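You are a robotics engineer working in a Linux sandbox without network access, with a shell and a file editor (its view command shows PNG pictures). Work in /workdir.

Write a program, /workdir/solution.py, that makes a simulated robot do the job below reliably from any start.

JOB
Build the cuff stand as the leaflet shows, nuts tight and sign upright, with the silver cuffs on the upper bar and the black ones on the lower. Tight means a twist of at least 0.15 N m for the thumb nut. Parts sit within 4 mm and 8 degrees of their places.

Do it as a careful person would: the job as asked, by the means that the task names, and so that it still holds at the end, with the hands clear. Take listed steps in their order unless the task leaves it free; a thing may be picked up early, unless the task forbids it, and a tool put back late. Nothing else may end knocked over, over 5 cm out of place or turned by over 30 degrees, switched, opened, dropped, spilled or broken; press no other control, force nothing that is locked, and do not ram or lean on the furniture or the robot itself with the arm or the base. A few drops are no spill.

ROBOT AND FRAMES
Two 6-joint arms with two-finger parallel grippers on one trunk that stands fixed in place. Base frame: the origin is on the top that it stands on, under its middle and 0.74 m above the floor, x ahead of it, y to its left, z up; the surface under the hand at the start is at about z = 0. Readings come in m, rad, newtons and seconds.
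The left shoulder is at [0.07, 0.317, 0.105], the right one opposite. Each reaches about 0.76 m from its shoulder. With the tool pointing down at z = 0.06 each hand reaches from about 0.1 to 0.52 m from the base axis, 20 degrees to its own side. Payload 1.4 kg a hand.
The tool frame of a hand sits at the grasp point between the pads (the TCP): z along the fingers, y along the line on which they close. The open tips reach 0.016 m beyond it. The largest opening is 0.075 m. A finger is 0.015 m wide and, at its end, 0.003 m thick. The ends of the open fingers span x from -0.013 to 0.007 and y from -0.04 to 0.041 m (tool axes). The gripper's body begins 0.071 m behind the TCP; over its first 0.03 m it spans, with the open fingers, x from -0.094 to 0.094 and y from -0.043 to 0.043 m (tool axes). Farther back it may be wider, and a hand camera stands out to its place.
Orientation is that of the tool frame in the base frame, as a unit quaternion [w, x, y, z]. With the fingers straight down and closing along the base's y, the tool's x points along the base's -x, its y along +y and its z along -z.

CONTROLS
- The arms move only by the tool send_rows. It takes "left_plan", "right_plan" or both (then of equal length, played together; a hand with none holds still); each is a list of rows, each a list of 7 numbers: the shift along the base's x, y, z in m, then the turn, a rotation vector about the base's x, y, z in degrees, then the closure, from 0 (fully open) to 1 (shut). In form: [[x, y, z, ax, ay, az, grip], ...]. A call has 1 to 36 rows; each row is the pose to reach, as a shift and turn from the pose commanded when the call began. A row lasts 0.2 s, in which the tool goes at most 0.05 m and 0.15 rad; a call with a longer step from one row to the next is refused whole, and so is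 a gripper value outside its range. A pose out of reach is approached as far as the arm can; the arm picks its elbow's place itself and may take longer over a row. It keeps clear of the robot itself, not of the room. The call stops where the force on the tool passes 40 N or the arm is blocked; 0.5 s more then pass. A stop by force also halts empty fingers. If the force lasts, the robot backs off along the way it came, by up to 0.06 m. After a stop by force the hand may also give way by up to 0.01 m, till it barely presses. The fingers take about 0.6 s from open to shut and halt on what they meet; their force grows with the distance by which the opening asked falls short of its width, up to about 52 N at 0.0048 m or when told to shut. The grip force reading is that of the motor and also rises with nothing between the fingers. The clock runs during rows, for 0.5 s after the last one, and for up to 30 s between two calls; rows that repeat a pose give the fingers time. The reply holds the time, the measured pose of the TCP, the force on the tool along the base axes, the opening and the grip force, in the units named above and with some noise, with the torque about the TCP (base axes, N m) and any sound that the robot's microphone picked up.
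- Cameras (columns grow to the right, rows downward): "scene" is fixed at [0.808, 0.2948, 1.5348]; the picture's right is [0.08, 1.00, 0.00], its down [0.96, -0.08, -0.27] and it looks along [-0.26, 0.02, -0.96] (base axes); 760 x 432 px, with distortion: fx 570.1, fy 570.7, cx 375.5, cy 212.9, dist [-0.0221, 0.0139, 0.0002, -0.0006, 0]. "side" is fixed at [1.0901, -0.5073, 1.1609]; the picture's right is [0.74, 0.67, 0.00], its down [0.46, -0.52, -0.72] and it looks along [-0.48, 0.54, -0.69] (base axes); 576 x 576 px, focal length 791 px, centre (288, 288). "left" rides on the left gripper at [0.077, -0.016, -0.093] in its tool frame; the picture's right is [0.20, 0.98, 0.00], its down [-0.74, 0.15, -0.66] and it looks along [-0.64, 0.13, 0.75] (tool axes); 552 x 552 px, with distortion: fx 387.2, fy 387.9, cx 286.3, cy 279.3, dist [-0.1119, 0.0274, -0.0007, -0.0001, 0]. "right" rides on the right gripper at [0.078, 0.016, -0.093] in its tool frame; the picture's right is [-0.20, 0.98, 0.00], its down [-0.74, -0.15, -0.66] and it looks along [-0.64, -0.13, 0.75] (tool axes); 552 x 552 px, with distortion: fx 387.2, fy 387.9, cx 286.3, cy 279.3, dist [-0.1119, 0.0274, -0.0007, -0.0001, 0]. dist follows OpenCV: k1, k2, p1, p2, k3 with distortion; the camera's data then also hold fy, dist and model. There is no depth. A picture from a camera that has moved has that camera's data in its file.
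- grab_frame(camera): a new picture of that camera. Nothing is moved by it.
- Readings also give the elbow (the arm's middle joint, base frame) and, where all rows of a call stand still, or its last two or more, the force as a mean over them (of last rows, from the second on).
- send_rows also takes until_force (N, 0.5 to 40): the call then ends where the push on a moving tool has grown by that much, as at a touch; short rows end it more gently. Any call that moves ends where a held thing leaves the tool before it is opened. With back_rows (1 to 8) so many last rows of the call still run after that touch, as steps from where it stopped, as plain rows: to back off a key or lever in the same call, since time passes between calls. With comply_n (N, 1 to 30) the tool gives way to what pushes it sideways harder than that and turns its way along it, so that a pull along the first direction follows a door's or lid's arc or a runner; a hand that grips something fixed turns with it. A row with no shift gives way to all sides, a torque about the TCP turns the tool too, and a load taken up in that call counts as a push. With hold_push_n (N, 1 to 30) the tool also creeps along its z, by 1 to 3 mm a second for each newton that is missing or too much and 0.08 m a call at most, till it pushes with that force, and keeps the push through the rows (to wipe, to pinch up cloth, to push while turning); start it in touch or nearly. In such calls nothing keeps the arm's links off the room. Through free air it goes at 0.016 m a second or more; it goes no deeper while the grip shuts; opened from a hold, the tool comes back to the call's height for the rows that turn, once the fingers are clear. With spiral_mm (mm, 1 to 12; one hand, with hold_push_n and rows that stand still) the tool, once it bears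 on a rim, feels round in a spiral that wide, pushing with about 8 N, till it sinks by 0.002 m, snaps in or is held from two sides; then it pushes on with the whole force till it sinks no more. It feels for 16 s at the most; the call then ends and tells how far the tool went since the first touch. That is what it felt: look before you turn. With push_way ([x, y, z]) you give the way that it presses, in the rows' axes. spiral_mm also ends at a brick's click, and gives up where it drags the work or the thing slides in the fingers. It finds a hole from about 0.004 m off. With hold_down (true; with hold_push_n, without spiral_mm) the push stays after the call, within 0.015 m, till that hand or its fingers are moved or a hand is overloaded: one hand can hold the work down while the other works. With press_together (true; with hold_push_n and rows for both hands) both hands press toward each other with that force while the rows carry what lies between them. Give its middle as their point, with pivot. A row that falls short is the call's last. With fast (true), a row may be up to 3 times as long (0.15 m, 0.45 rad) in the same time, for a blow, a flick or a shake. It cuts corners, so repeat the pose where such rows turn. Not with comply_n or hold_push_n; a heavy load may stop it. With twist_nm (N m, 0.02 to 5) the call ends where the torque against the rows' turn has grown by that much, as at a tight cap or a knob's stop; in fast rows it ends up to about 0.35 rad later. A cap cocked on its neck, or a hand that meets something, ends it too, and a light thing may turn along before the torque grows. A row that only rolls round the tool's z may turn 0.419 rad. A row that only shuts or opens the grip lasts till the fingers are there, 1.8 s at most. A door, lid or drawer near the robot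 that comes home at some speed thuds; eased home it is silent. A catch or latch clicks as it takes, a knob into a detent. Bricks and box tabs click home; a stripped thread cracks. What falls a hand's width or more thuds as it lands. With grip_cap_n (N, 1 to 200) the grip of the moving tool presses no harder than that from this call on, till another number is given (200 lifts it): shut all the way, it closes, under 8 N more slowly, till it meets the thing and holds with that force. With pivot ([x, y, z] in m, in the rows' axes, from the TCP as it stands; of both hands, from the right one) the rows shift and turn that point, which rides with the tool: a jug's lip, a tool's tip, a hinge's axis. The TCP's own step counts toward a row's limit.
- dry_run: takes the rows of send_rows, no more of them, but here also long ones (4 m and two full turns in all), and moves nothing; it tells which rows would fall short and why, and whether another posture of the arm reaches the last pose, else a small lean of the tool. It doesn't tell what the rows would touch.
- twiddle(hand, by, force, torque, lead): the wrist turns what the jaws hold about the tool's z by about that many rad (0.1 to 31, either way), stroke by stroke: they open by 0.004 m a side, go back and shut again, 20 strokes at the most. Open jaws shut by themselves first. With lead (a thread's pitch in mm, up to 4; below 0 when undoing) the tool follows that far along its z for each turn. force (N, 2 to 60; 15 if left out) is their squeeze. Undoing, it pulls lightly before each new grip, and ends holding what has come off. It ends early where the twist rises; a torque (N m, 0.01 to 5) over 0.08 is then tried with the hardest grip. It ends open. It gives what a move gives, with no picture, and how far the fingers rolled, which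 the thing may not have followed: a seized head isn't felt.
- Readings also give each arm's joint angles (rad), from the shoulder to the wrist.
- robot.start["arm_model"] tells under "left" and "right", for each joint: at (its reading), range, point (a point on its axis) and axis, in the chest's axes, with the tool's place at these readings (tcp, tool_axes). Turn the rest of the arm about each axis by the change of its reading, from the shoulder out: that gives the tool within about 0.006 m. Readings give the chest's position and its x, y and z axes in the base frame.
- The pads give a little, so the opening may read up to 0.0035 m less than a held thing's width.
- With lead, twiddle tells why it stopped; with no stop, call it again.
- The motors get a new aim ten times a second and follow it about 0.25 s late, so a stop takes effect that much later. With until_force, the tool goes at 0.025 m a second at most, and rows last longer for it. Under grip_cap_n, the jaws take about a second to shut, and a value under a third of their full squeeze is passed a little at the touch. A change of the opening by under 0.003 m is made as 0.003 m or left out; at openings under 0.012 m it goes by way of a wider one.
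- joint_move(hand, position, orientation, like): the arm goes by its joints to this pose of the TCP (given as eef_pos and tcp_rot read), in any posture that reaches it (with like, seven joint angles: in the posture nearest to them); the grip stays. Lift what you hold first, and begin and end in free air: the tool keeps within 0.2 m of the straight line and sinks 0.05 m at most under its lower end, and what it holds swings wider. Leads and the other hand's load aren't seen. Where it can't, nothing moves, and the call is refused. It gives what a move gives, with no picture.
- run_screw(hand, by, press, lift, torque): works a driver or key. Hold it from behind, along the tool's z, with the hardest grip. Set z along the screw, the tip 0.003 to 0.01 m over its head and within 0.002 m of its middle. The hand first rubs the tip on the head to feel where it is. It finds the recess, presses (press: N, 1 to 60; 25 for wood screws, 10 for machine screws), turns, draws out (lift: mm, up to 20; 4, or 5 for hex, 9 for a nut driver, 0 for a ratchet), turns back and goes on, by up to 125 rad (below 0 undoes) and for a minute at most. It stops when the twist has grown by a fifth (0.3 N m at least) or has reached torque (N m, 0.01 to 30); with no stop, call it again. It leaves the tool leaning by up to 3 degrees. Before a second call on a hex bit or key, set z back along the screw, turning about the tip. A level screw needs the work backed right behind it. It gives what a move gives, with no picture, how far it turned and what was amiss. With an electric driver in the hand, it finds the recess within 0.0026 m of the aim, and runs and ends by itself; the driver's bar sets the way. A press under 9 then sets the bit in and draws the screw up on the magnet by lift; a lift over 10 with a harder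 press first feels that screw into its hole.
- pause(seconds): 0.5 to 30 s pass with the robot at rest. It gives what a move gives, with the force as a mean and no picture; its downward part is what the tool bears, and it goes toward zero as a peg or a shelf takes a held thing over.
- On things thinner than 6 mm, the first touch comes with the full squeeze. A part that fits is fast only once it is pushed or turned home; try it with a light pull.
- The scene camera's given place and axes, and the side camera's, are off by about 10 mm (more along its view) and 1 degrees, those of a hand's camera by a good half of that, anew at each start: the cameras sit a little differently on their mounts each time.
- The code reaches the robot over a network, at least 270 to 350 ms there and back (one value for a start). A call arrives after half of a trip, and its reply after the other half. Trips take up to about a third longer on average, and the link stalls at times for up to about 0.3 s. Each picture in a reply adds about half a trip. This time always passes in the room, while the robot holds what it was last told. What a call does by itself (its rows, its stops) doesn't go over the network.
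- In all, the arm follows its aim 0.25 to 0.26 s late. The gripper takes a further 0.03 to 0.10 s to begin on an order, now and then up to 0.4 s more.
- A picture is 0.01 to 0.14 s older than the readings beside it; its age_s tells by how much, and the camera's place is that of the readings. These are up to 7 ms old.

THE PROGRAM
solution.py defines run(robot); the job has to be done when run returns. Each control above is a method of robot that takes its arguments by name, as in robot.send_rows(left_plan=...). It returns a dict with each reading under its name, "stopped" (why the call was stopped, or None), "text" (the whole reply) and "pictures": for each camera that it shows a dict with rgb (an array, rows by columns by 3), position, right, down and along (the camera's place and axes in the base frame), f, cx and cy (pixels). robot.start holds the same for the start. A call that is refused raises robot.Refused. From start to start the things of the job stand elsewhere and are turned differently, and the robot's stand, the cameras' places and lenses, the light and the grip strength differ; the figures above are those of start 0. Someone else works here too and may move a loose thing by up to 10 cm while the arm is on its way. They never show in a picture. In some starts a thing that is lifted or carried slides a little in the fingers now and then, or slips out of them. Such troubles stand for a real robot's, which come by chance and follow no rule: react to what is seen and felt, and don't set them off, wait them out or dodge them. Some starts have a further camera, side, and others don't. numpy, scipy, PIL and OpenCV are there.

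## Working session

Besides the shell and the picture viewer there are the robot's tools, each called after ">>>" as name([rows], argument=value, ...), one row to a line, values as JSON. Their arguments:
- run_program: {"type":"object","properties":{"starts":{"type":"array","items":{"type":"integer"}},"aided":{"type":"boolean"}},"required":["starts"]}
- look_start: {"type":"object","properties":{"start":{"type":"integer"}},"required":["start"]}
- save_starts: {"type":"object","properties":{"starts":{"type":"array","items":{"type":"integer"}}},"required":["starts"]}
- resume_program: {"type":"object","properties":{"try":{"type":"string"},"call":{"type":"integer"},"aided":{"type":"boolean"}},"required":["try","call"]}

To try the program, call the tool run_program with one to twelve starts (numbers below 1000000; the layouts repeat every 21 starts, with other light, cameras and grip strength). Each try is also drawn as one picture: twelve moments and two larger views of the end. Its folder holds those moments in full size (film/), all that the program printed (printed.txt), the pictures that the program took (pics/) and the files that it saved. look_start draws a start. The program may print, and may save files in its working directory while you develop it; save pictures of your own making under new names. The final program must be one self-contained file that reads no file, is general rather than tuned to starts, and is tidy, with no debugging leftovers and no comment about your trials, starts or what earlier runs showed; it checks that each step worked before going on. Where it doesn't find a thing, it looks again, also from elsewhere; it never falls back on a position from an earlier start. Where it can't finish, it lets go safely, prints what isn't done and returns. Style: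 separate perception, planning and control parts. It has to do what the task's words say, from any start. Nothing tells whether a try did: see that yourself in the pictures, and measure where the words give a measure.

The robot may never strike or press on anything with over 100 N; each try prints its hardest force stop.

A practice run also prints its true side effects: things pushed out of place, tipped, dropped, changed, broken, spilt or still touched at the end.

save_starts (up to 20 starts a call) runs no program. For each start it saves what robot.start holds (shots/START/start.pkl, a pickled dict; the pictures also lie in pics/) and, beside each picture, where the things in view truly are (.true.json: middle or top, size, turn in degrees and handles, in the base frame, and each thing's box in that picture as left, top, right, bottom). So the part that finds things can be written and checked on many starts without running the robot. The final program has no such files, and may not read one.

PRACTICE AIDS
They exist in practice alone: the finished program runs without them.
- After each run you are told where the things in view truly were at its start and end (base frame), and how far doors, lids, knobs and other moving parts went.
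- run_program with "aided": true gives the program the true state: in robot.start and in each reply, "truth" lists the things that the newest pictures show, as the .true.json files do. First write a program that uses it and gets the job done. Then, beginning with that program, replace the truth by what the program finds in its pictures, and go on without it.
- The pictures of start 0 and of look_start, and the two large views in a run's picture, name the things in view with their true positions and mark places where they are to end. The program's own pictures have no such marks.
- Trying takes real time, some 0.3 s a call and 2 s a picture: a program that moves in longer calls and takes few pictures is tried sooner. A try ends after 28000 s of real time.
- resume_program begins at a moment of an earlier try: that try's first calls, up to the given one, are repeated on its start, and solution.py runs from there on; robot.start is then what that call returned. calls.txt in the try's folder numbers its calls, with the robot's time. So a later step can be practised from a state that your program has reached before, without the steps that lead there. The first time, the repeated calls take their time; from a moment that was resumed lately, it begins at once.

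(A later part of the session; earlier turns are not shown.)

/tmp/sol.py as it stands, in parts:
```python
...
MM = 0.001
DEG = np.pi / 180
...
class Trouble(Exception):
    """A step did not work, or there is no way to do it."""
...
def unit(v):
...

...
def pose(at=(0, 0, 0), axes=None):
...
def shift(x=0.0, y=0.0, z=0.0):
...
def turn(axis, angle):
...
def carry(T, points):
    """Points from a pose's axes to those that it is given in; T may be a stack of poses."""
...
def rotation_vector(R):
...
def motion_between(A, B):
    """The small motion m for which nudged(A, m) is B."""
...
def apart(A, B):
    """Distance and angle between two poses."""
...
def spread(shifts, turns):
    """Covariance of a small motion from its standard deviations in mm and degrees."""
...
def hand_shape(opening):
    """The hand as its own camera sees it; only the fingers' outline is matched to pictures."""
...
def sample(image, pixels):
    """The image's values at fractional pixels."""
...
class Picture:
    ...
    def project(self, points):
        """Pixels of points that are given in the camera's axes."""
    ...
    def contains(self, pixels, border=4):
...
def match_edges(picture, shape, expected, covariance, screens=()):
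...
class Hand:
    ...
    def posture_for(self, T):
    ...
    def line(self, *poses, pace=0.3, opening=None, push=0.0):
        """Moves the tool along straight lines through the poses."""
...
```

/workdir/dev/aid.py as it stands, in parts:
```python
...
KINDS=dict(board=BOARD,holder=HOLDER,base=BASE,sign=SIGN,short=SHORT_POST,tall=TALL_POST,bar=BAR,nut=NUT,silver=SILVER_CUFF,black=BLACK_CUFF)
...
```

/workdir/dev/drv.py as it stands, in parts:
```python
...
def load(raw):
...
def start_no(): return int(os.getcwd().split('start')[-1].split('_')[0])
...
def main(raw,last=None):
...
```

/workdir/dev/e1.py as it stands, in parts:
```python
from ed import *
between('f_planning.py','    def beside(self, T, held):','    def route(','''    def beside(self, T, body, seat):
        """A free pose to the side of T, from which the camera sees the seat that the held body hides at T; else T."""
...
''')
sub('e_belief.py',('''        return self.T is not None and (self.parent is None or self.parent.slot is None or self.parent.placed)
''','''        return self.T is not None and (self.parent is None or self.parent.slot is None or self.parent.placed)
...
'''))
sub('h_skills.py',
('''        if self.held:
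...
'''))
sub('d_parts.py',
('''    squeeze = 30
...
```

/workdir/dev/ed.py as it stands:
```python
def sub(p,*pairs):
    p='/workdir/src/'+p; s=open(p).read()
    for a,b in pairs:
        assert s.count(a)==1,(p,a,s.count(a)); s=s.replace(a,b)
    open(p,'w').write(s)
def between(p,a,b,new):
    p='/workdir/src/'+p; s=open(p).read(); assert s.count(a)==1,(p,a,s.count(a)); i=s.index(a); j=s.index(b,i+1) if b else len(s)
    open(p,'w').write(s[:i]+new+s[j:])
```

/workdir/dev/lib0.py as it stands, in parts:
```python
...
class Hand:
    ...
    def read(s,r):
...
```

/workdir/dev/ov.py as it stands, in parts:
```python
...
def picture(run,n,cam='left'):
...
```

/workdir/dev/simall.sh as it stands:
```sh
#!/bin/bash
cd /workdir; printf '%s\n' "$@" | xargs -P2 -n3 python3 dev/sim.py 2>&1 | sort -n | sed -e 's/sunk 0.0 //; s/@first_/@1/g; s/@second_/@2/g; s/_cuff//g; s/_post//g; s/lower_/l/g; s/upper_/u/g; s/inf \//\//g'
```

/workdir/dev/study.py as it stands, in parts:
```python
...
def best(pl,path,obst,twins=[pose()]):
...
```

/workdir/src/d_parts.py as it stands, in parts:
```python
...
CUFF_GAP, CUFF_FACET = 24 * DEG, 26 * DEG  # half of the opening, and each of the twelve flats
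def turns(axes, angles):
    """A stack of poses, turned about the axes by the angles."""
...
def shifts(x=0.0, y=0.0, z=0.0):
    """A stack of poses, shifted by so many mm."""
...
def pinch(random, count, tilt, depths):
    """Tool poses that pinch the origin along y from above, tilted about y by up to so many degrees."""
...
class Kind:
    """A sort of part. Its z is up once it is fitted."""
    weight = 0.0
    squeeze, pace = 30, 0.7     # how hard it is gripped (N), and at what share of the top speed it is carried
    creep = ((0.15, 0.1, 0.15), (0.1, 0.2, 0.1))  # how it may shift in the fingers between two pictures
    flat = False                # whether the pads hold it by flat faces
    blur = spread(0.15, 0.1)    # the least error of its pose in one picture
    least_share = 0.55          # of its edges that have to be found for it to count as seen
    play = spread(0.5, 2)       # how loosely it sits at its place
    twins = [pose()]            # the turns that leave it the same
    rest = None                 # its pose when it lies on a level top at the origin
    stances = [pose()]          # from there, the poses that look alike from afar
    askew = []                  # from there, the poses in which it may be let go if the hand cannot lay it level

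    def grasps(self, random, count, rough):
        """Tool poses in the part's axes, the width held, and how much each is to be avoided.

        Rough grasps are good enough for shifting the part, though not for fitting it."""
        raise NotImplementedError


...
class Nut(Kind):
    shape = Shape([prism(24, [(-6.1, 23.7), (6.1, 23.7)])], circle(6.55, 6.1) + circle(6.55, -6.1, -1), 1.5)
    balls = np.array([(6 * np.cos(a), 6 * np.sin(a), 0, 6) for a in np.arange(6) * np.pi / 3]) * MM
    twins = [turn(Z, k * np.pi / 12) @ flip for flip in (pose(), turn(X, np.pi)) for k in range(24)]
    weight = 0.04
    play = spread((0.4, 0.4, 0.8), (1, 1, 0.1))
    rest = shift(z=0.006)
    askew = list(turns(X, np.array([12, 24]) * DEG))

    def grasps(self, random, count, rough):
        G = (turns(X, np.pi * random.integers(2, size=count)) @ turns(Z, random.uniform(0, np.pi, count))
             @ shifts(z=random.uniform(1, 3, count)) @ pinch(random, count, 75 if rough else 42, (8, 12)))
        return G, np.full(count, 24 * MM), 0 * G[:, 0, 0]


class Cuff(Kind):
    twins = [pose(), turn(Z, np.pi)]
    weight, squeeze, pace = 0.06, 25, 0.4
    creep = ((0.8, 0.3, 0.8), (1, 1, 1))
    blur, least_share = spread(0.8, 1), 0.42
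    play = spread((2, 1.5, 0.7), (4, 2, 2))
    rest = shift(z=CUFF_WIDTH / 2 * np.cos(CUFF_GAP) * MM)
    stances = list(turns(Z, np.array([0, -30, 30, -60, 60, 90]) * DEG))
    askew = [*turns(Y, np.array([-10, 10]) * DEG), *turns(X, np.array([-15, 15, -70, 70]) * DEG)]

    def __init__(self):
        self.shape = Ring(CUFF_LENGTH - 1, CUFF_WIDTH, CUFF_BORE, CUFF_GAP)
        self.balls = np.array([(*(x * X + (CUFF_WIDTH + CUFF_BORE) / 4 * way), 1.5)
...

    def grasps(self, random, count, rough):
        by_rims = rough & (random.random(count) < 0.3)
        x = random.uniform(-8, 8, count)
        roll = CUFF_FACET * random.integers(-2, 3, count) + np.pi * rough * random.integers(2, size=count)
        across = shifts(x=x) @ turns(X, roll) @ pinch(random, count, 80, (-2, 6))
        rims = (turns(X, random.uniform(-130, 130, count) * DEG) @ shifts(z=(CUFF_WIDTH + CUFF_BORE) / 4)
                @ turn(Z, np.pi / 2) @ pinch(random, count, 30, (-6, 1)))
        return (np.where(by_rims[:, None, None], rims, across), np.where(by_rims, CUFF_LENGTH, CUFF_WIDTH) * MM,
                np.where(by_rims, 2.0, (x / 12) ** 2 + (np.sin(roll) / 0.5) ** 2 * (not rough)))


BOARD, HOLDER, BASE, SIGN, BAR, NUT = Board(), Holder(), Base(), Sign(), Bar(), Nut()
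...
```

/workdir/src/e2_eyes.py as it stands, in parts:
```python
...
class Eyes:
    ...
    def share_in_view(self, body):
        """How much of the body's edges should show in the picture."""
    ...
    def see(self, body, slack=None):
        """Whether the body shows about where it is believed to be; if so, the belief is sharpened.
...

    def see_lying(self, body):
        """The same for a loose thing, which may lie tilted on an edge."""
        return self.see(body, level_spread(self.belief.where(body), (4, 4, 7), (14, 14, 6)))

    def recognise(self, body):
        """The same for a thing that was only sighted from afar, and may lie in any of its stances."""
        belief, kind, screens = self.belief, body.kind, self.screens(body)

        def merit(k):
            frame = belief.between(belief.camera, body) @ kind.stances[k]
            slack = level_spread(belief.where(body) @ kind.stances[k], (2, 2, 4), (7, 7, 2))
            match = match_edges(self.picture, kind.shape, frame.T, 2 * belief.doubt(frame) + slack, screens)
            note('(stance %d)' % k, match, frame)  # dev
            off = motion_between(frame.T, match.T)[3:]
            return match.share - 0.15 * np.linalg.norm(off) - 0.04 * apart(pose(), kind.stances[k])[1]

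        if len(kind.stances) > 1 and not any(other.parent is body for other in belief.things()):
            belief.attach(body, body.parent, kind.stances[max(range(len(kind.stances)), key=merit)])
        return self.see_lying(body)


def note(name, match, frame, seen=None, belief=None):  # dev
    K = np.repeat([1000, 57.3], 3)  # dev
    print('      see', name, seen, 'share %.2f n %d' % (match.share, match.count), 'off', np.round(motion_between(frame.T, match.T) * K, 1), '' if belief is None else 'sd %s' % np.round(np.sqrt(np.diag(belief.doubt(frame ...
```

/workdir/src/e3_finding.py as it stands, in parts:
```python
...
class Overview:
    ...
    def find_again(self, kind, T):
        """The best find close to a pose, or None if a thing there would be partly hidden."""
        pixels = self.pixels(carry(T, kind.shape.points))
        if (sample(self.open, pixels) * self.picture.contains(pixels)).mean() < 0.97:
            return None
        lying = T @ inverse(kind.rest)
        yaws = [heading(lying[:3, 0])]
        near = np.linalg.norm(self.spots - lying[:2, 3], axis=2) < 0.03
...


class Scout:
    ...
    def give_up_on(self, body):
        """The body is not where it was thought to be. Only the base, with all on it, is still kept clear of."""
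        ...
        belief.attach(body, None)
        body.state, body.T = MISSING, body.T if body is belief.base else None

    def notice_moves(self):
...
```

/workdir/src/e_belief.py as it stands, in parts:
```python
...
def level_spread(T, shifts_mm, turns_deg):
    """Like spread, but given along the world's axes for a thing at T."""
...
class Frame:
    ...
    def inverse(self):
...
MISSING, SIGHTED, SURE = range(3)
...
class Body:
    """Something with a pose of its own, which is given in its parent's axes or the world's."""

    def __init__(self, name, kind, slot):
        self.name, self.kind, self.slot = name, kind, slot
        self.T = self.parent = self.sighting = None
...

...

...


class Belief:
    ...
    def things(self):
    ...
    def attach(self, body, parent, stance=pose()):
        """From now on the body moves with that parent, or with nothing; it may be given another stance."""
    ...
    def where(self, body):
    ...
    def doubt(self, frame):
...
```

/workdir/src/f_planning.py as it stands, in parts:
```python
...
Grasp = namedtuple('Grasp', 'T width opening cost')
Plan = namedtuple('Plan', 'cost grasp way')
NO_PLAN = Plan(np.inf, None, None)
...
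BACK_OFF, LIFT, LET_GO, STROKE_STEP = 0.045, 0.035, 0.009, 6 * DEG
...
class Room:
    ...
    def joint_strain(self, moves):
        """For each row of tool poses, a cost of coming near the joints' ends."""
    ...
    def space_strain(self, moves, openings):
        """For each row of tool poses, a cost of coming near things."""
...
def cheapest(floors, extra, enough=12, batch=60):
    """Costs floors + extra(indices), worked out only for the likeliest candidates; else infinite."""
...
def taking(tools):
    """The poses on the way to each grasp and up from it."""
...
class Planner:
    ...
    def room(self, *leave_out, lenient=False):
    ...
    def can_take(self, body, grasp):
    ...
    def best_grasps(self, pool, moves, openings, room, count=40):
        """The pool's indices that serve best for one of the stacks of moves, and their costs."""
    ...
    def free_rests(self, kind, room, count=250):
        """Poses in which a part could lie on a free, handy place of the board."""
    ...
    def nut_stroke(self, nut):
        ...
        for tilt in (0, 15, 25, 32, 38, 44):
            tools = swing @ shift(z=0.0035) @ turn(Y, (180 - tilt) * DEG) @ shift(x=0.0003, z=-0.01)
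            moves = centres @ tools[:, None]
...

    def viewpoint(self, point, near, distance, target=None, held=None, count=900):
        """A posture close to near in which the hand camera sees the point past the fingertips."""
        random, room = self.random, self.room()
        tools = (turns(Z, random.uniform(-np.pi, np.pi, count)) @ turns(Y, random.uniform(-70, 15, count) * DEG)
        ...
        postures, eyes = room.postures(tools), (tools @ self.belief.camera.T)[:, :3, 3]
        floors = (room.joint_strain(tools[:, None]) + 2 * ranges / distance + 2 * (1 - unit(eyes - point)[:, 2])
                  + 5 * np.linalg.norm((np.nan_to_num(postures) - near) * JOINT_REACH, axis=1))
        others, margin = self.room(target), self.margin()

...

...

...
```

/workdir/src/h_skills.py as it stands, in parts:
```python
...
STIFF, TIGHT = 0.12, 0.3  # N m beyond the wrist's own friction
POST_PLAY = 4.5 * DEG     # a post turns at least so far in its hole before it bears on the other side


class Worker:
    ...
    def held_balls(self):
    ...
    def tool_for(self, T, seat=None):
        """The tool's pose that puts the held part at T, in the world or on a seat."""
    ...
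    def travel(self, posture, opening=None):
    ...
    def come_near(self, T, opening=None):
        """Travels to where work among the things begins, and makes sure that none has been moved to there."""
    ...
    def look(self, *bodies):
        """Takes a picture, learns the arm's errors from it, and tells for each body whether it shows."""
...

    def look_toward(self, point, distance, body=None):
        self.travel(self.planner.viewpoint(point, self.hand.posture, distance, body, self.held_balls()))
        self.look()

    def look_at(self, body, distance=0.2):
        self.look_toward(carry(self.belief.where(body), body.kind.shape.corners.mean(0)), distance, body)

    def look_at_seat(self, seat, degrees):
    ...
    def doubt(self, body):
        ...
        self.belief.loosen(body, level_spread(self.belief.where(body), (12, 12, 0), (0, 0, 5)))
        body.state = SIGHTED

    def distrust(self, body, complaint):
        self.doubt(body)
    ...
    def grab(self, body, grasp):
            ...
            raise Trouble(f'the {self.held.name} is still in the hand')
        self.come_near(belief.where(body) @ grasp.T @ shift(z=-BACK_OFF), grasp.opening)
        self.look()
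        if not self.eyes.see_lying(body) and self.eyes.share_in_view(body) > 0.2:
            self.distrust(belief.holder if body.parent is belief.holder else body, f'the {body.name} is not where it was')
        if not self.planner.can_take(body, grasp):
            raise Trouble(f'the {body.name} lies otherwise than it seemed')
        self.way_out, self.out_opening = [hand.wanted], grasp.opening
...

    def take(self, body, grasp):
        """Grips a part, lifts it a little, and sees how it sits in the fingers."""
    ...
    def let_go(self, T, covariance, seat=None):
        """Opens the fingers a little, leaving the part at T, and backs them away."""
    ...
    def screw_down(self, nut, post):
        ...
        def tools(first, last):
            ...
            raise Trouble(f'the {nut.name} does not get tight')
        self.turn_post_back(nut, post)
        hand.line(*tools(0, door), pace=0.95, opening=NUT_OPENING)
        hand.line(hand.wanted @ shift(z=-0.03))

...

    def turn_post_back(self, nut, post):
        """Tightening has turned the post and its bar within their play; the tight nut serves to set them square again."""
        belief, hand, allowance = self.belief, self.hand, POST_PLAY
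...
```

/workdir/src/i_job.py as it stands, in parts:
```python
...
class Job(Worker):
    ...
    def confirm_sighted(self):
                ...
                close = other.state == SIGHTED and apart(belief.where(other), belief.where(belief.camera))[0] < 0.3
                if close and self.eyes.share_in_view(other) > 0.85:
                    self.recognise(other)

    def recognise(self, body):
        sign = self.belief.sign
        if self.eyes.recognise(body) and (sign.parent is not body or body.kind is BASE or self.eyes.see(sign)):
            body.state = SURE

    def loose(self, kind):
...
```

```bash
cd /workdir/dev; cat > t27.py <<'E'
import sys,glob,pickle,numpy as np
sys.path[:0]=['../src']
w=lambda a,p:(a+p/2)%p-p/2
for d in sorted(glob.glob('/workdir/runs/%s*'%sys.argv[1])):
    L=open(d+'/log.txt').read().split('\n'); step=''; pic=None; ends={}
    for l in L:
        if l.startswith('==== STEP'): step=l[10:]
        if l.startswith('    PIC'): ends.setdefault(step,[]).append(int(l.split()[1]))
    out=[]
    for step,post,z in(('lower nut','short post',.118),('upper nut','tall post',.203)):
        s=[]
        nxt='upper nut' if step[0]=='l' else 'first silver cuff'
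        for n in ends.get(step,[])[-7:]+ends.get(nxt,[])[:1]+ends.get('last check',[])[-1:]:
            try: T=pickle.load(open(d+'/v_%03d.pkl'%n,'rb'))['truth']
            except: continue
            B=[t for t in T if t['name']=='stand base']; P=[t for t in T if t['name']==post]; R=[t for t in T if t['name']=='velvet bar' and abs(t['centre'][2]-z)<.01]
            if B and P and R: s.append('%+.0f/%+.0f'%(w(P[0]['yaw']-B[0]['yaw'],90),w(R[0]['yaw']-B[0]['yaw'],180)))
        out.append(' '.join(s))
    print(d[-2:],' || '.join(out))
E
python3 t27.py 037; python3 -c "
import pickle,glob
T=pickle.load(open(sorted(glob.glob('/workdir/runs/037_start45/v_*.pkl'))[-1],'rb'))['truth']; print([t for t in T if 'nut' in t['name']][0])"
```

```text
45 -2/-2 -2/-2 -2/-2 -2/-3 -2/-4 +0/+1 -1/+4 -1/+4 +0/+4 || -2/-3 -2/-3 -3/-3 -1/+3 -3/+1 -2/+1 -2/+0 -1/+1 -1/+1
46 -2/-2 -2/-3 -2/-2 -2/-3 -2/-3 -1/-3 -2/-4 +2/+0 +1/+0 || -1/-1 -2/-2 -2/-2 -2/-2 -2/-3 -1/+0 -2/+0 -1/+0 -1/+0
47 -2/-2 -2/-2 -2/-2 -2/-2 -2/-3 -3/-2 -1/-1 -1/-1 -1/-1 || -2/-2 -2/-2 -2/-2 -3/-2 -3/-2 -3/-2 -2/-2 -2/-2 -2/-2
48 -1/-6 -1/-6 -2/-6 -2/-5 -2/-5 -2/-4 -1/-3 +1/-1 +1/-1 || -2/-1 -2/-1 -2/-1 -2/-1 -2/+0 -2/+0 -2/-1 +0/+1 +0/+1
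49 -1/-2 -2/-2 -2/-2 -1/-4 -2/-4 -2/-4 -2/-4 +1/-1 +1/-1 || -2/-1 -2/-1 -2/+0 -2/+1 -2/+1 -2/+0 -2/-3 +0/-1 -1/-2
50 -1/+0 -1/+0 -2/-2 -2/-2 -2/-2 -2/-2 +1/+1 +0/+0 +0/+0 || -2/-2 -2/-2 -2/-1 -2/-1 -2/-1 -2/-5 -2/-4 +0/-3 +0/-3
51 -2/-2 -1/-2 -2/-3 -3/-3 -2/-3 -1/-2 +0/-1 +1/+0 || -2/-2 -3/-3 -2/-2 -3/-3 -3/-2 -3/-4 -2/-3 -1/-2
52  || 
53 -3/-3 -3/-3 -2/-3 -2/-3 +0/-1 -1/-2 -2/-3 -2/-3 -2/-3 || -2/-3 -3/-3 -3/-4 -3/-4 -3/-3 -1/+3 +0/+4 -1/+3 -1/+3
54 -1/-2 -1/-2 -2/-2 -2/-2 -2/-1 -2/-1 +1/+2 -1/+0 -1/+0 || -2/-2 -2/-2 -2/-2 -2/-2 -2/-2 -2/-2 -1/-1 -2/-2 -2/-2
55 -2/-2 -2/-2 -3/-3 -3/-3 -3/-4 -3/-4 -1/-2 +0/-1 +0/-1 || -2/-2 -3/-4 -3/-4 -3/-4 -3/-4 -2/+1 -1/+1 -1/+2 +1/+3
56 -1/-1 -1/-1 -3/-3 -3/-3 -3/-7 -1/+1 +2/+1 -1/-2 -1/-2 || -2/-7 -2/-5 +0/-1 +0/-1 +1/-1 +1/-1 +1/-1 -1/-2 -1/-2
{'name': 'thumb nut', 'centre': [0.303, 0.343, 0.147], 'size': [0.024, 0.023, 0.012], 'yaw': -4.0, 'tilt': 0, 'foot_top_z': [0.141, 0.153]}
```

```bash
cd /workdir/dev; cat > e2.py <<'E'
from ed import *
between('h_skills.py','''
    def turn_post_back(''',None,'')
sub('h_skills.py',('''        self.turn_post_back(nut, post)
''',''),('''POST_PLAY = 4.5 * DEG     # a post turns at least so far in its hole before it bears on the other side
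''',''))
sub('f_planning.py',('swing @ shift(z=0.0035) @','swing @ shift(z=0.0047) @'))
E
python3 e2.py; tail -5 ../src/h_skills.py; cd ..; time bash dev/simall.sh 0 1 2 3 4 5 6 7 8 9 10 11 12 13 14 15 16 17 18 19 20 | cut -c1-330
```

```text
            hand.line(pose(centre) @ turn(Z, -2 * DEG) @ pose(-centre) @ hand.wanted)
            if hand.reply['left_torque'][2] > friction + TIGHT:
                return True
        hand.grip(NUT_OPENING)
        return False
0 OK | r 0.28 brg 3 rel 46 1010s cpu 59s | carry-drag 2.5 carry 9.4 aside silver cuff inf 2.2 @sign 0.4 @short /2.5 1.0 @tall /2.6 1.1 @lbar 1.1 @ubar /4.6 2.7 @lnut 0.9 @unut /4.1 1.3 @1silver 2.3 @2silver 2.4 @1black 1.9 @2black /2.6 2.0 
1 FAIL | r 0.31 brg 15 rel 56 850s cpu 36s | carry 16.2 aside nut inf 2.6 aside silver cuff inf inf aside silver cuff inf 5.1 @sign 0.5 @short /4.6 2.1 @tall /4.9 2.2 @lbar 1.0 @ubar /4.0 3.0 @lnut 0.9 @unut 1.3 @1silver 1.7 @2silver //rescue inf //rescue inf //rescue inf //rescue inf //rescue inf //rescue inf ['there is no way 
2 OK | r 0.27 brg -2 rel 47 1007s cpu 47s | carry 7.7 @sign 0.4 @short /2.4 1.0 @tall /2.8 1.1 @lbar 1.1 @ubar /3.1 2.7 @lnut 0.9 @unut 1.4 @1silver 2.3 @2silver /3.2 2.0 @1black /2.7 1.9 @2black /2.8 2.2 
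3 OK | r 0.25 brg 20 rel -41 906s cpu 44s | carry 11.4 @sign 0.4 @short /2.5 1.1 @tall /2.8 1.1 @lbar 1.3 @ubar 3.2 @lnut 0.9 @unut 1.4 @1silver 2.1 @2silver 3.9 @1black 2.1 @2black 4.1 /2.9 1.9 
4 OK | r 0.26 brg 35 rel 31 947s cpu 49s | carry 11.4 aside nut inf 3.5 aside silver cuff inf 2.9 @sign 0.3 @short /3.5 2.1 @tall /3.0 1.2 @lbar 1.1 @ubar 3.1 @lnut 0.9 @unut /2.5 1.3 @1silver 2.1 @2silver 2.8 @1black 1.9 @2black 2.1 
5 OK | r 0.28 brg -0 rel -51 933s cpu 51s | carry-drag 5.1 carry 12.5 aside silver cuff inf 3.4 @sign 0.4 @short /2.6 1.4 @tall /4.8 3.9 @lbar 1.0 @ubar 3.2 @lnut 1.1 @unut 1.4 @1silver 2.0 @2silver 2.3 @1black 3.3 @2black /3.5 1.8 
6 OK | r 0.28 brg -12 rel -47 938s cpu 43s | carry 8.2 aside black cuff inf 4.2 @sign 0.4 @short 6.9 /2.4 1.1 @tall /2.2 1.1 @lbar 1.1 @ubar 4.4 /3.2 2.5 @lnut 0.8 @unut 1.4 @1silver 2.1 @2silver 2.8 @1black 2.0 @2black 1.9 
7 OK | r 0.27 brg 11 rel 46 912s cpu 38s | carry 12.2 aside nut inf 3.0 @sign 0.3 @short /2.6 1.3 @tall /3.1 1.5 @lbar 1.1 @ubar 4.1 /3.1 @lnut 0.8 @unut 1.4 @1silver 2.2 @2silver 2.5 @1black 1.7 @2black /2.6 2.1 
8 OK | r 0.25 brg 20 rel -41 924s cpu 48s | carry 12.0 aside silver cuff inf 2.8 @sign 0.4 @short /2.9 1.0 @tall /3.1 1.5 @lbar 1.3 @ubar 2.8 @lnut 1.0 @unut 1.5 @1silver 2.0 @2silver 2.6 @1black 4.5 /2.7 2.2 @2black 1.5 
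9 OK | r 0.26 brg 10 rel 56 966s cpu 47s | carry 10.0 aside nut inf 3.6 aside nut inf 2.4 @sign 0.4 @short /2.9 1.4 @tall /3.6 2.1 @lbar 1.0 @ubar 3.9 @lnut 0.6 @unut 1.4 @1silver 1.6 @2silver 3.1 @1black 2.2 @2black /3.4 3.2 
10 OK | r 0.27 brg 1 rel 56 934s cpu 31s | carry 13.6 aside black cuff inf 2.7 @sign 0.3 @short /3.4 2.2 @tall 5.0 /2.5 1.2 @lbar 1.0 @ubar 3.7 @lnut 1.0 @unut 1.6 @1silver 1.7 @2silver /3.8 2.2 @1black 1.9 @2black 2.0 
11 OK | r 0.28 brg 29 rel 45 955s cpu 42s | carry 15.2 @sign 0.4 @short /2.4 1.3 @tall /5.9 4.2 @lbar 1.1 @ubar /2.8 2.2 @lnut 0.7 @unut 1.4 @1silver 2.4 @2silver /3.2 2.1 @1black 1.9 @2black /3.8 3.2 
12 OK | r 0.27 brg 0 rel -57 917s cpu 48s | carry 10.6 @sign 0.4 @short /3.0 1.2 @tall /6.3 2.9 @lbar 1.0 @ubar 3.5 @lnut 0.9 @unut 1.4 @1silver 2.2 @2silver 1.7 @1black /2.8 2.1 @2black /3.8 1.8 
13 FAIL | r 0.31 brg 21 rel -41 777s cpu 29s | carry 10.9 aside silver cuff inf inf @sign 0.5 @short /3.1 1.6 @tall /5.2 2.9 @lbar 1.5 @ubar 2.3 @lnut 1.0 @unut 1.4 @1silver 2.5 @2silver //rescue inf //rescue inf //rescue inf //rescue inf //rescue inf //rescue inf ['there is no way to take the second silve', 'there is no way to 
14 OK | r 0.31 brg 21 rel -41 986s cpu 48s | carry 11.3 aside silver cuff inf 3.1 aside black cuff inf 2.9 @sign 0.5 @short /3.4 1.8 @tall /8.3 3.6 @lbar 1.0 @ubar 3.8 @lnut 0.9 @unut 1.5 @1silver 1.9 @2silver /3.4 2.1 @1black 2.0 @2black 3.8 
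15 OK | r 0.29 brg 18 rel 35 1026s cpu 58s | carry 10.3 aside bar inf 5.1 aside nut inf 2.5 aside nut inf 3.5 aside silver cuff inf 2.4 @sign 0.4 @short /2.8 1.6 @tall /2.2 1.2 @lbar 1.2 @ubar 3.2 @lnut 0.8 @unut 1.1 @1silver 2.7 @2silver 3.0 @1black 2.1 @2black /3.3 2.4 
16 OK | r 0.28 brg 10 rel 42 919s cpu 46s | carry 12.3 aside silver cuff inf 5.2 @sign 0.4 @short /3.7 2.5 @tall /3.8 2.4 @lbar 1.2 @ubar 2.6 @lnut 0.9 @unut 1.6 @1silver 2.4 @2silver 3.1 @1black 2.0 @2black /3.2 2.5 
17 OK | r 0.26 brg 6 rel 39 880s cpu 35s | carry 9.0 @sign 0.4 @short /4.6 1.2 @tall /2.8 1.4 @lbar 1.3 @ubar 2.8 @lnut 0.9 @unut 1.7 @1silver 2.3 @2silver 2.9 @1black 2.1 @2black 3.7 
18 OK | r 0.29 brg 7 rel 34 1022s cpu 54s | carry 10.2 aside silver cuff inf 3.0 @sign 0.4 @short /2.6 1.4 @tall /2.9 1.2 @lbar 1.4 @ubar /2.9 2.2 @lnut 1.1 @unut /3.1 1.2 @1silver 2.3 @2silver /2.8 1.8 @1black 1.8 @2black /2.5 2.1 
19 OK | r 0.28 brg 8 rel 34 916s cpu 34s | carry 10.1 @sign 0.4 @short /2.8 1.6 @tall /3.7 2.2 @lbar 1.4 @ubar 3.4 @lnut 0.9 @unut 1.2 @1silver 2.2 @2silver 3.0 @1black 2.8 @2black /2.8 2.2 
20 OK | r 0.27 brg 26 rel -39 948s cpu 42s | carry 8.7 @sign 0.4 @short /2.2 1.3 @tall /3.8 2.2 @lbar 0.8 @ubar 3.3 @lnut 0.8 @unut 1.6 @1silver /2.6 1.9 @2silver 3.1 @1black 2.1 @2black 4.0 /2.5 1.7 
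real	8m41.089s
user	15m14.961s
sys	0m9.260s
```

```bash
cd /workdir/dev; cat > e3.py <<'E'
from ed import *
sub('d_parts.py',
('''        roll = CUFF_FACET * random.integers(-2, 3, count) + np.pi * rough * random.integers(2, size=count)
        across = shifts(x=x) @ turns(X, roll) @ pinch(random, count, 80, (-2, 6))
''','''        roll = CUFF_FACET * random.integers(-2, 3, count) + np.pi * rough * random.integers(2, size=count)
        off_flat = rough * random.integers(2, size=count) * random.uniform(-0.5, 0.5, count)
        across = shifts(x=x) @ turns(X, roll + off_flat * CUFF_FACET) @ pinch(random, count, 80, (-2, 6 + 3 * rough))
'''),
('(x / 12) ** 2 + (np.sin(roll) / 0.5) ** 2 * (not rough)))','(x / 12) ** 2 + (2 * np.abs(off_flat) if rough else (np.sin(roll) / 0.5) ** 2)))'))
E
python3 e3.py; cat ov.py | cut -c1-220; cat > t28.py <<'E'
import os; os.environ['OMP_NUM_THREADS']='1'
import sys,glob,pickle,time
sys.path[:0]=['../src']
from aid import *
from i_job import *
import ov
ROLLS=[0]+[s*a for a in(37,63,89,115,141,167) for s in(1,-1)]
def sil(pic,shape,T):
    m=np.zeros(pic.rgb.shape[:2],np.uint8)
    for s in shape.solids: cv2.fillConvexPoly(m,cv2.convexHull(np.int32(np.round(pic.project(carry(T,s.corners))*4))),1,shift=2)
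    return m>0
def test(d,n):
    v=pickle.load(open(d+'/v_%03d.pkl'%n,'rb'))
    for name,k,T,seen in v['things']:
        if 'cuff' not in name or seen is None: continue
        W=v['world']@T
        if W[2,3]>.05: continue
        pic=ov.picture(d,n); kind=KINDS[k]; hand=hand_shape(v['opening'])[0]
        scr=[(hand,inverse(v['camera']),.8*MM)]+[(KINDS[k2].shape,T2,.7*MM) for _,k2,T2,_ in v['things'] if T2 is not T and KINDS[k2] is not BOARD]
        tr=min([t for t in v['truth'] if 'cuff' in t['name']],key=lambda t:np.linalg.norm(t['centre']-W[:3,3]),default={'tilt':-1})
        ray=unit(inverse(T)[:3,3]); res=[]; B=pic.beads; mask=B.rgb[...,0]>200
        hid=np.any([sil(B,s,S) for s,S,_ in scr if (carry(S,s.corners)[:,2]>.005).all() or s is hand][1:]+[mask&False],0)
        t0=time.time()
        for r in ROLLS:
            S=T@turn(X,r*DEG); m=match_edges(pic,kind.shape,S,level_spread(W@turn(X,r*DEG),(2,2,2),(2,2,3)),scr)
            s=sil(B,kind.shape.wall,m.T); o=cv2.dilate(np.uint8(sil(B,kind.shape,T)),np.ones((7,7)))>0
            o&=~hid; res.append((m.share,(s&mask&o).sum()/max(((s|mask)&o).sum(),1)))
        res=np.array(res); f=lambda x:'%4d +%.2f (0:%.2f)'%(ROLLS[x.argmax()],x.max()-np.sort(x)[-2],x[0]-x.max())
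        print(d[-2:],n,name[:6],'true',tr['tilt'],'off-axis %2.0f'%(np.arccos(abs(ray[0]))/DEG),'d %.2f'%np.linalg.norm(T[:3,3]),'share %.2f'%res[:,0].max(),f(res[:,0]),'| iou %.2f'%res[:,1].max(),f(res[:,1]),'| sum',f(res.sum(1)),flush=True)
if __name__=='__main__':
  for a in sys.argv[1:]:
    r,s,lo=a.split('_'); d='/workdir/runs/%03d_start%s'%(int(r),s)
    for f in sorted(glob.glob(d+'/v_*.pkl')):
        n=int(f[-7:-4])
        if n>=int(lo): test(d,n)
E
timeout 500 python3 t28.py 37_53_490 37_47_0 37_50_0 2>&1 | tail -50
```

```text
"""python3 dev/ov.py run cols scale calls... : overlays of the belief on a run's pictures -> dev/m.png"""
from aid import *
from mont import mont
import glob
def rundir(n):
    n,_,s=str(n).partition('_'); return glob.glob('/workdir/runs/%03d_start%s'%(int(n),s or '*'))[0]
def logfile(d): return f'{d}/log.txt' if os.path.exists(f'{d}/log.txt') else f'{d}/printed.txt'
def picture(run,n,cam='left'):
    d=rundir(run); fs=sorted(glob.glob(f'{d}/pics/*_{cam}.json')); vs=sorted(glob.glob(f'{d}/v_*.pkl'))
    ns=[int(l.split()[1]) for l in open(logfile(d)) if l.startswith('    PIC')]; f=fs[len(fs)-len(ns)+ns.index(n)]
    j=json.load(open(f)); j['rgb']=cv2.imread(f[:-4]+'png')[:,:,::-1]; return Picture(j)
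def view(run,n):
    v=pickle.load(open(f'{rundir(run)}/v_{n:03d}.pkl','rb')); hs=hand_shape(v['opening'])[0]
    v['screens']=lambda i:[(hs,inverse(v['camera']),.0008)]+[(KINDS[k].shape,T,.0007) for j,(_,k,T,_) in enumerate(v['things']) if j!=i and k!='board']
    return v
def shown(run,n,sc):
    if not os.path.exists(f'{rundir(run)}/v_{n:03d}.pkl'): im=draw(picture(run,n),[],sc)
    else:
        v=view(run,n); im=draw(picture(run,n),[(KINDS[k].shape,T,v['screens'](i),{True:(0,255,0),False:(0,0,255),None:(255,200,0)}[None if r is None else bool(r)]) for i,(_,k,T,r) in enumerate(v['things']) if k!='board']
    cv2.putText(im,f'{run}:{n}',(4,14),0,.5,(0,255,255),1); return im
if __name__=='__main__':
    run,cols,sc=sys.argv[1],int(sys.argv[2]),float(sys.argv[3])
    mont([shown(*(a.split(':')[0],int(a.split(':')[1])) if ':' in a else (run,int(a)),sc) for a in sys.argv[4:]],'/workdir/dev/m.png',cols)
Traceback (most recent call last):
  File "/workdir/dev/t28.py", line 35, in <module>
    if n>=int(lo): test(d,n)
                   ~~~~^^^^^
  File "/workdir/dev/t28.py", line 18, in test
    pic=ov.picture(d,n); kind=KINDS[k]; hand=hand_shape(v['opening'])[0]
  File "/workdir/dev/ov.py", line 9, in picture
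    d=rundir(run); fs=sorted(glob.glob(f'{d}/pics/*_{cam}.json')); vs=sorted(glob.glob(f'{d}/v_*.pkl'))
  File "/workdir/dev/ov.py", line 6, in rundir
    n,_,s=str(n).partition('_'); return glob.glob('/workdir/runs/%03d_start%s'%(int(n),s or '*'))[0]
                                                                                ~~~^^^
ValueError: invalid literal for int() with base 10: '/workdir/runs/037'
```

```bash
cd /workdir/dev; sed -i "s/pic=ov.picture(d,n)/pic=ov.picture(d[-11:-8]+'_'+d[-2:],n)/" t28.py; timeout 560 python3 t28.py 37_53_490 37_47_0 37_50_0 2>&1 | tail -50
```

```text
53 507 silver true 0 off-axis 14 d 0.18 share 0.84    0 +0.10 (0:0.00) | iou 0.84    0 +0.16 (0:0.00) | sum    0 +0.26 (0:0.00)
53 519 silver true 167 off-axis 90 d 0.21 share 0.86 -167 +0.06 (0:-0.06) | iou 0.96 -167 +0.07 (0:-0.07) | sum -167 +0.13 (0:-0.13)
53 522 silver true 167 off-axis 49 d 0.17 share 0.77 -167 +0.03 (0:-0.08) | iou 0.90 -167 +0.06 (0:-0.23) | sum -167 +0.14 (0:-0.31)
53 552 black  true 0 off-axis 49 d 0.18 share 0.86    0 +0.18 (0:0.00) | iou 0.93    0 +0.15 (0:0.00) | sum    0 +0.33 (0:0.00)
53 576 black  true 0 off-axis 20 d 0.18 share 0.89    0 +0.15 (0:0.00) | iou 0.88    0 +0.20 (0:0.00) | sum    0 +0.36 (0:0.00)
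53 591 black  true 0 off-axis 17 d 0.16 share 0.90    0 +0.15 (0:0.00) | iou 0.85    0 +0.19 (0:0.00) | sum    0 +0.34 (0:0.00)
53 594 black  true 0 off-axis 60 d 0.18 share 0.90    0 +0.11 (0:0.00) | iou 0.94    0 +0.10 (0:0.00) | sum    0 +0.23 (0:0.00)
47 7 silver true 0 off-axis 77 d 0.22 share 0.92    0 +0.08 (0:0.00) | iou 0.96    0 +0.04 (0:0.00) | sum    0 +0.12 (0:0.00)
47 17 silver true 16 off-axis 27 d 0.24 share 0.86    0 +0.16 (0:0.00) | iou 0.85    0 +0.17 (0:0.00) | sum    0 +0.34 (0:0.00)
47 19 black  true 0 off-axis 85 d 0.21 share 0.91   37 +0.02 (0:-0.02) | iou 0.96   63 +0.00 (0:-0.01) | sum   37 +0.01 (0:-0.02)
47 25 black  true 0 off-axis 42 d 0.20 share 0.91    0 +0.23 (0:0.00) | iou 0.93    0 +0.18 (0:0.00) | sum    0 +0.42 (0:0.00)
47 56 silver true 16 off-axis 23 d 0.17 share 0.89    0 +0.15 (0:0.00) | iou 0.88    0 +0.20 (0:0.00) | sum    0 +0.37 (0:0.00)
47 70 silver true 0 off-axis 22 d 0.16 share 0.89    0 +0.12 (0:0.00) | iou 0.90    0 +0.13 (0:0.00) | sum    0 +0.28 (0:0.00)
47 443 silver true 0 off-axis 36 d 0.17 share 0.93    0 +0.19 (0:0.00) | iou 0.93    0 +0.19 (0:0.00) | sum    0 +0.39 (0:0.00)
47 473 silver true 0 off-axis 37 d 0.18 share 0.89    0 +0.19 (0:0.00) | iou 0.93    0 +0.18 (0:0.00) | sum    0 +0.40 (0:0.00)
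47 515 black  true 0 off-axis 55 d 0.18 share 0.95    0 +0.18 (0:0.00) | iou 0.96    0 +0.16 (0:0.00) | sum    0 +0.35 (0:0.00)
47 552 black  true 0 off-axis 23 d 0.17 share 0.93    0 +0.17 (0:0.00) | iou 0.92    0 +0.21 (0:0.00) | sum    0 +0.38 (0:0.00)
47 566 black  true 0 off-axis 21 d 0.16 share 0.92    0 +0.17 (0:0.00) | iou 0.92    0 +0.22 (0:0.00) | sum    0 +0.41 (0:0.00)
47 569 black  true 0 off-axis 53 d 0.17 share 0.95    0 +0.21 (0:0.00) | iou 0.96    0 +0.17 (0:0.00) | sum    0 +0.39 (0:0.00)
50 9 black  true 0 off-axis 28 d 0.24 share 0.93    0 +0.15 (0:0.00) | iou 0.87    0 +0.16 (0:0.00) | sum    0 +0.31 (0:0.00)
50 11 black  true 18 off-axis 50 d 0.21 share 0.68   37 +0.00 (0:-0.00) | iou 0.93    0 +0.05 (0:0.00) | sum    0 +0.06 (0:0.00)
50 15 silver true 0 off-axis 47 d 0.26 share 0.91    0 +0.19 (0:0.00) | iou 0.95    0 +0.15 (0:0.00) | sum    0 +0.34 (0:0.00)
50 15 silver true 0 off-axis 54 d 0.20 share 0.86    0 +0.10 (0:0.00) | iou 0.94    0 +0.14 (0:0.00) | sum    0 +0.24 (0:0.00)
50 394 silver true 0 off-axis 39 d 0.17 share 0.91    0 +0.20 (0:0.00) | iou 0.93    0 +0.18 (0:0.00) | sum    0 +0.42 (0:0.00)
50 423 silver true 0 off-axis 45 d 0.16 share 0.82    0 +0.16 (0:0.00) | iou 0.93    0 +0.16 (0:0.00) | sum    0 +0.36 (0:0.00)
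50 448 black  true 17 off-axis 82 d 0.17 share 0.95   63 +0.00 (0:-0.01) | iou 0.97  -89 +0.00 (0:-0.00) | sum -115 +0.00 (0:-0.01)
50 477 black  true 0 off-axis 38 d 0.17 share 0.94    0 +0.23 (0:0.00) | iou 0.93    0 +0.19 (0:0.00) | sum    0 +0.42 (0:0.00)
```

```bash
cd /workdir/dev; cat > e4.py <<'E'
from ed import *
sub('d_parts.py',
('''    stances = [pose()]          # from there, the poses that look alike from afar
''','''    stances = [pose()]          # from there, the poses that look alike from afar
    rolls = []                  # the turns about its x that show only from along it
'''),
('''    askew = list(turns(X, np.array([12, 24]) * DEG))
''','''    stances = [pose(), *(shift(z=0.006) @ turns(Z, np.arange(6) * 30 * DEG) @ turn(X, np.pi / 2))]
    askew = list(turns(X, np.array([12, 24]) * DEG))
'''),
('''    stances = list(turns(Z, np.array([0, -30, 30, -60, 60, 90]) * DEG))
    askew = [*turns(Y, np.array([-10, 10]) * DEG), *turns(X, np.array([-15, 15, -70, 70]) * DEG)]
''','''    stances = [*turns(Z, np.array([0, -30, 30, -60, 60, 90]) * DEG),
               *(shift(z=-0.007) @ turn(Y, np.pi / 2) @ turns(X, np.arange(8) * 45 * DEG))]
    rolls = list(turns(X, np.arange(14) * np.pi / 7))
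    askew = [*turns(Y, np.array([-10, 10, -90, 90]) * DEG), *turns(X, np.array([-15, 15, -63, 63]) * DEG)]
'''))
between('e2_eyes.py','    def see_lying(self, body):','\ndef note(','''    def see_lying(self, body):
        """The same for a loose thing, which may lie tilted on an edge, or have rolled."""
        belief = self.belief
        from_its_end = abs(unit(belief.between(body, belief.camera).T[:3, 3])[0]) > np.cos(55 * DEG)
        if from_its_end and self.share_in_view(body) > 0.7:
            self.choose_stance(body, body.kind.rolls)
        return self.see(body, level_spread(belief.where(body), (4, 4, 7), (14, 14, 6)))

    def recognise(self, body):
        """The same for a thing that was only sighted from afar, and may lie in any of its stances."""
        if not any(other.parent is body for other in self.belief.things()):
            self.choose_stance(body, body.kind.stances)
        return self.see_lying(body)

    def choose_stance(self, body, stances):
        belief, screens = self.belief, self.screens(body)

        def merit(stance):
            frame = belief.between(belief.camera, body) @ stance
            slack = level_spread(belief.where(body) @ stance, (2, 2, 4), (7, 7, 2))
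            match = match_edges(self.picture, body.kind.shape, frame.T, 2 * belief.doubt(frame) + slack, screens)
            note('(stance %s)' % np.round(rotation_vector(stance[:3, :3]) / DEG), match, frame)  # dev
            off = motion_between(frame.T, match.T)[3:]
            return match.share - 0.15 * np.linalg.norm(off) - 0.04 * min(apart(pose(), stance)[1], 1.2)

        if len(stances) > 1:
            belief.attach(body, body.parent, max(stances, key=merit))

''')
sub('e_belief.py',('''    """Something with a pose of its own, which is given in its parent's axes or the world's."""

''','''    """Something with a pose of its own, which is given in its parent's axes or the world's."""
    fallen = False

'''))
sub('e3_finding.py',
('''        body.state, body.T = MISSING, body.T if body is belief.base else None
''','''        body.state, body.T, body.fallen = MISSING, body.T if body is belief.base else None, True
'''),
('''        """The best find close to a pose, or None if a thing there would be partly hidden."""
        pixels = self.pixels(carry(T, kind.shape.points))
        if (sample(self.open, pixels) * self.picture.contains(pixels)).mean() < 0.97:
            return None
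        lying = T @ inverse(kind.rest)
''','''        """The best find close to a pose, or None if a thing there would be partly hidden or stand on end."""
        pixels, lying = self.pixels(carry(T, kind.shape.points)), T @ inverse(kind.rest)
        on_end = abs(lying[2, 2]) < 0.7 if kind is NUT else abs(lying[2, 0]) > 0.7
        if on_end or (sample(self.open, pixels) * self.picture.contains(pixels)).mean() < 0.97:
            return None
'''))
sub('f_planning.py',
('''    def viewpoint(self, point, near, distance, target=None, held=None, count=900):
        """A posture close to near in which the hand camera sees the point past the fingertips."""
''','''    def viewpoint(self, point, near, distance, target=None, held=None, along=0.25 * Z, count=900):
        """A posture close to near in which the hand camera sees the point past the fingertips.

        The view keeps to the line along, the more so the longer that vector is."""
'''),
('''        floors = (room.joint_strain(tools[:, None]) + 2 * ranges / distance + 2 * (1 - unit(eyes - point)[:, 2])
''','''        floors = (room.joint_strain(tools[:, None]) + 2 * ranges / distance - 8 * np.abs(unit(eyes - point) @ along)
'''))
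sub('h_skills.py',
('''    def look_toward(self, point, distance, body=None):
        self.travel(self.planner.viewpoint(point, self.hand.posture, distance, body, self.held_balls()))
        self.look()

    def look_at(self, body, distance=0.2):
        self.look_toward(carry(self.belief.where(body), body.kind.shape.corners.mean(0)), distance, body)
''','''    def look_toward(self, point, distance, body=None, **view):
        self.travel(self.planner.viewpoint(point, self.hand.posture, distance, body, self.held_balls(), **view))
        self.look()

    def look_at(self, body, distance=0.2, **view):
        self.look_toward(carry(self.belief.where(body), body.kind.shape.corners.mean(0)), distance, body, **view)
'''),
('''        body.state = SIGHTED

''','''        body.state, body.fallen = SIGHTED, True

'''),
('''        if not self.eyes.see_lying(body) and self.eyes.share_in_view(body) > 0.2:
''','''        if not self.eyes.see_lying(body) and self.eyes.share_in_view(body) > 0.2:
'''),
('''        self.come_near(belief.where(body) @ grasp.T @ shift(z=-BACK_OFF), grasp.opening)
        self.look()
''','''        before = belief.where(body)
        self.come_near(before @ grasp.T @ shift(z=-BACK_OFF), grasp.opening)
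        self.look()
'''),
('''        if not self.planner.can_take(body, grasp):
''','''        if apart(before, belief.where(body))[1] > 35 * DEG or not self.planner.can_take(body, grasp):
'''))
sub('i_job.py',
('''                if close and self.eyes.share_in_view(other) > 0.85:
                    self.recognise(other)
''','''                if close and self.eyes.share_in_view(other) > 0.85:
                    self.recognise(other)
        for body in belief.stock:
            if body.fallen and body.kind.rolls and body.state == SURE:
                body.fallen = False
                self.look_at(body, 0.17, along=2 * belief.where(body)[:3, 0])
                self.eyes.see_lying(body)
'''))
E
python3 e4.py; cat > x6.py <<'E'
"""dev only: resumes a job and tumbles the first cuff on purpose, to test the recovery"""
from drv import *
import h_skills
MODE={47:('lay',turn(Y,90*DEG)),50:('lay',turn(X,89*DEG)),54:('drop',70),49:('drop',110),51:('drop',-90),48:('lay',turn(X,-63*DEG))}
def run(raw):
    fetch=Job.fetch; st={'done':False}
    def fetch2(job,step):
        if st['done'] or not isinstance(step.kind,Cuff): return fetch(job,step)
        st['done']=True; how,arg=MODE[start_no()]; b,pl=job.belief,job.planner; kind=step.kind
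        stance=arg if how=='lay' else turn(X,arg*DEG); askew=Cuff.askew; best=(NO_PLAN,None)
        for body in job.loose(kind):
            pool=pl.pool(kind,rough=True); room=pl.room(body); rests=pl.free_rests(kind,room,120)
            idx,costs=pl.best_grasps(pool,taking(body.T@pool.T)[None],pool.opening,room,150)
            up=shift(z=-carry(kind.rest@stance,kind.shape.points)[:,2].min()+(.1 if how=='drop' else 0))
            ends=np.concatenate([up@rests@stance@t for t in kind.twins])
            for k,c in zip(idx,costs):
                m=taking(ends@pool.T[k]); cs=cheapest(room.joint_strain(m),lambda i:room.space_strain(m[i],np.full(len(i),.074)),1)
                if cs.min()+c<best[0].cost: best=Plan(cs.min()+c,Grasp(*(f[k] for f in pool)),np.array([shift(z=LIFT),pose()])@ends[cs.argmin()]),body
        plan,body=best; print('TUMBLE',plan.cost,plan.grasp.width); job.take(body,plan.grasp)
        job.travel(job.hand.posture_for(job.tool_for(plan.way[0]))); job.hand.line(job.tool_for(plan.way[1]))
        job.let_go(plan.way[1],spread(1,1)); job.hand.line(shift(z=.03)@job.hand.wanted); job.scout.give_up_on(body); job.way_out=[]
        job.hand.robot.grab_frame(camera='scene'); print('TUMBLED',[(t['centre'],t['tilt']) for t in job.hand.robot.truth if 'silver' in t['name']])
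        raise Trouble('tumbled on purpose')
    Job.fetch=fetch2; main(raw,'second silver cuff')
E
cd ..; bash dev/use.sh x6; grep -h "CHECKPOINT upper nut" runs/037_start{47,50,54,49,51,48}/log.txt; bash dev/simall.sh 1 13 22 34 | cut -c1-300
```

```text
== CHECKPOINT upper nut call 440 t 1099.2 cpu 185
== CHECKPOINT upper nut call 391 t 983.2 cpu 172
== CHECKPOINT upper nut call 395 t 1020.7 cpu 178
== CHECKPOINT upper nut call 432 t 1095.9 cpu 189
== CHECKPOINT upper nut call 446 t 1123.3 cpu 198
== CHECKPOINT upper nut call 448 t 1086.5 cpu 193
1 OK | r 0.31 brg 23 rel -39 998s cpu 37s | carry 12.7 aside silver cuff inf 4.5 aside silver cuff inf 4.7 @sign 0.5 @short /4.3 2.9 @tall /5.7 3.1 @lbar 1.1 @ubar 2.1 @lnut 0.9 @unut 1.4 @1silver 1.5 @2silver /3.0 2.2 @1black 1.9 @2black 2.6 
13 OK | r 0.31 brg 21 rel -41 934s cpu 32s | carry 10.2 aside silver cuff inf inf @sign 0.6 @short /3.1 1.6 @tall /4.5 2.9 @lbar 1.5 @ubar 2.3 @lnut 0.8 @unut 1.6 @1silver 2.4 @2silver //rescue 3.2 /3.1 2.2 @1black 1.9 @2black 3.8 
22 OK | r 0.31 brg 22 rel -37 994s cpu 43s | carry 12.3 aside silver cuff inf 3.8 @sign 0.5 @short /3.9 1.5 @tall /5.6 2.9 @lbar 1.0 @ubar /5.1 2.1 @lnut 0.8 @unut 1.8 @1silver 2.4 @2silver /2.9 2.1 @1black 1.9 @2black 3.5 
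34 OK | r 0.31 brg 18 rel 50 950s cpu 50s | carry 13.3 aside silver cuff inf inf @sign 0.5 @short /3.2 1.9 @tall /3.8 2.4 @lbar 1.4 @ubar 3.5 @lnut 1.6 @unut /3.6 1.2 @1silver 2.5 @2silver //rescue 3.6 2.8 @1black 2.0 @2black /2.8 2.1 
```

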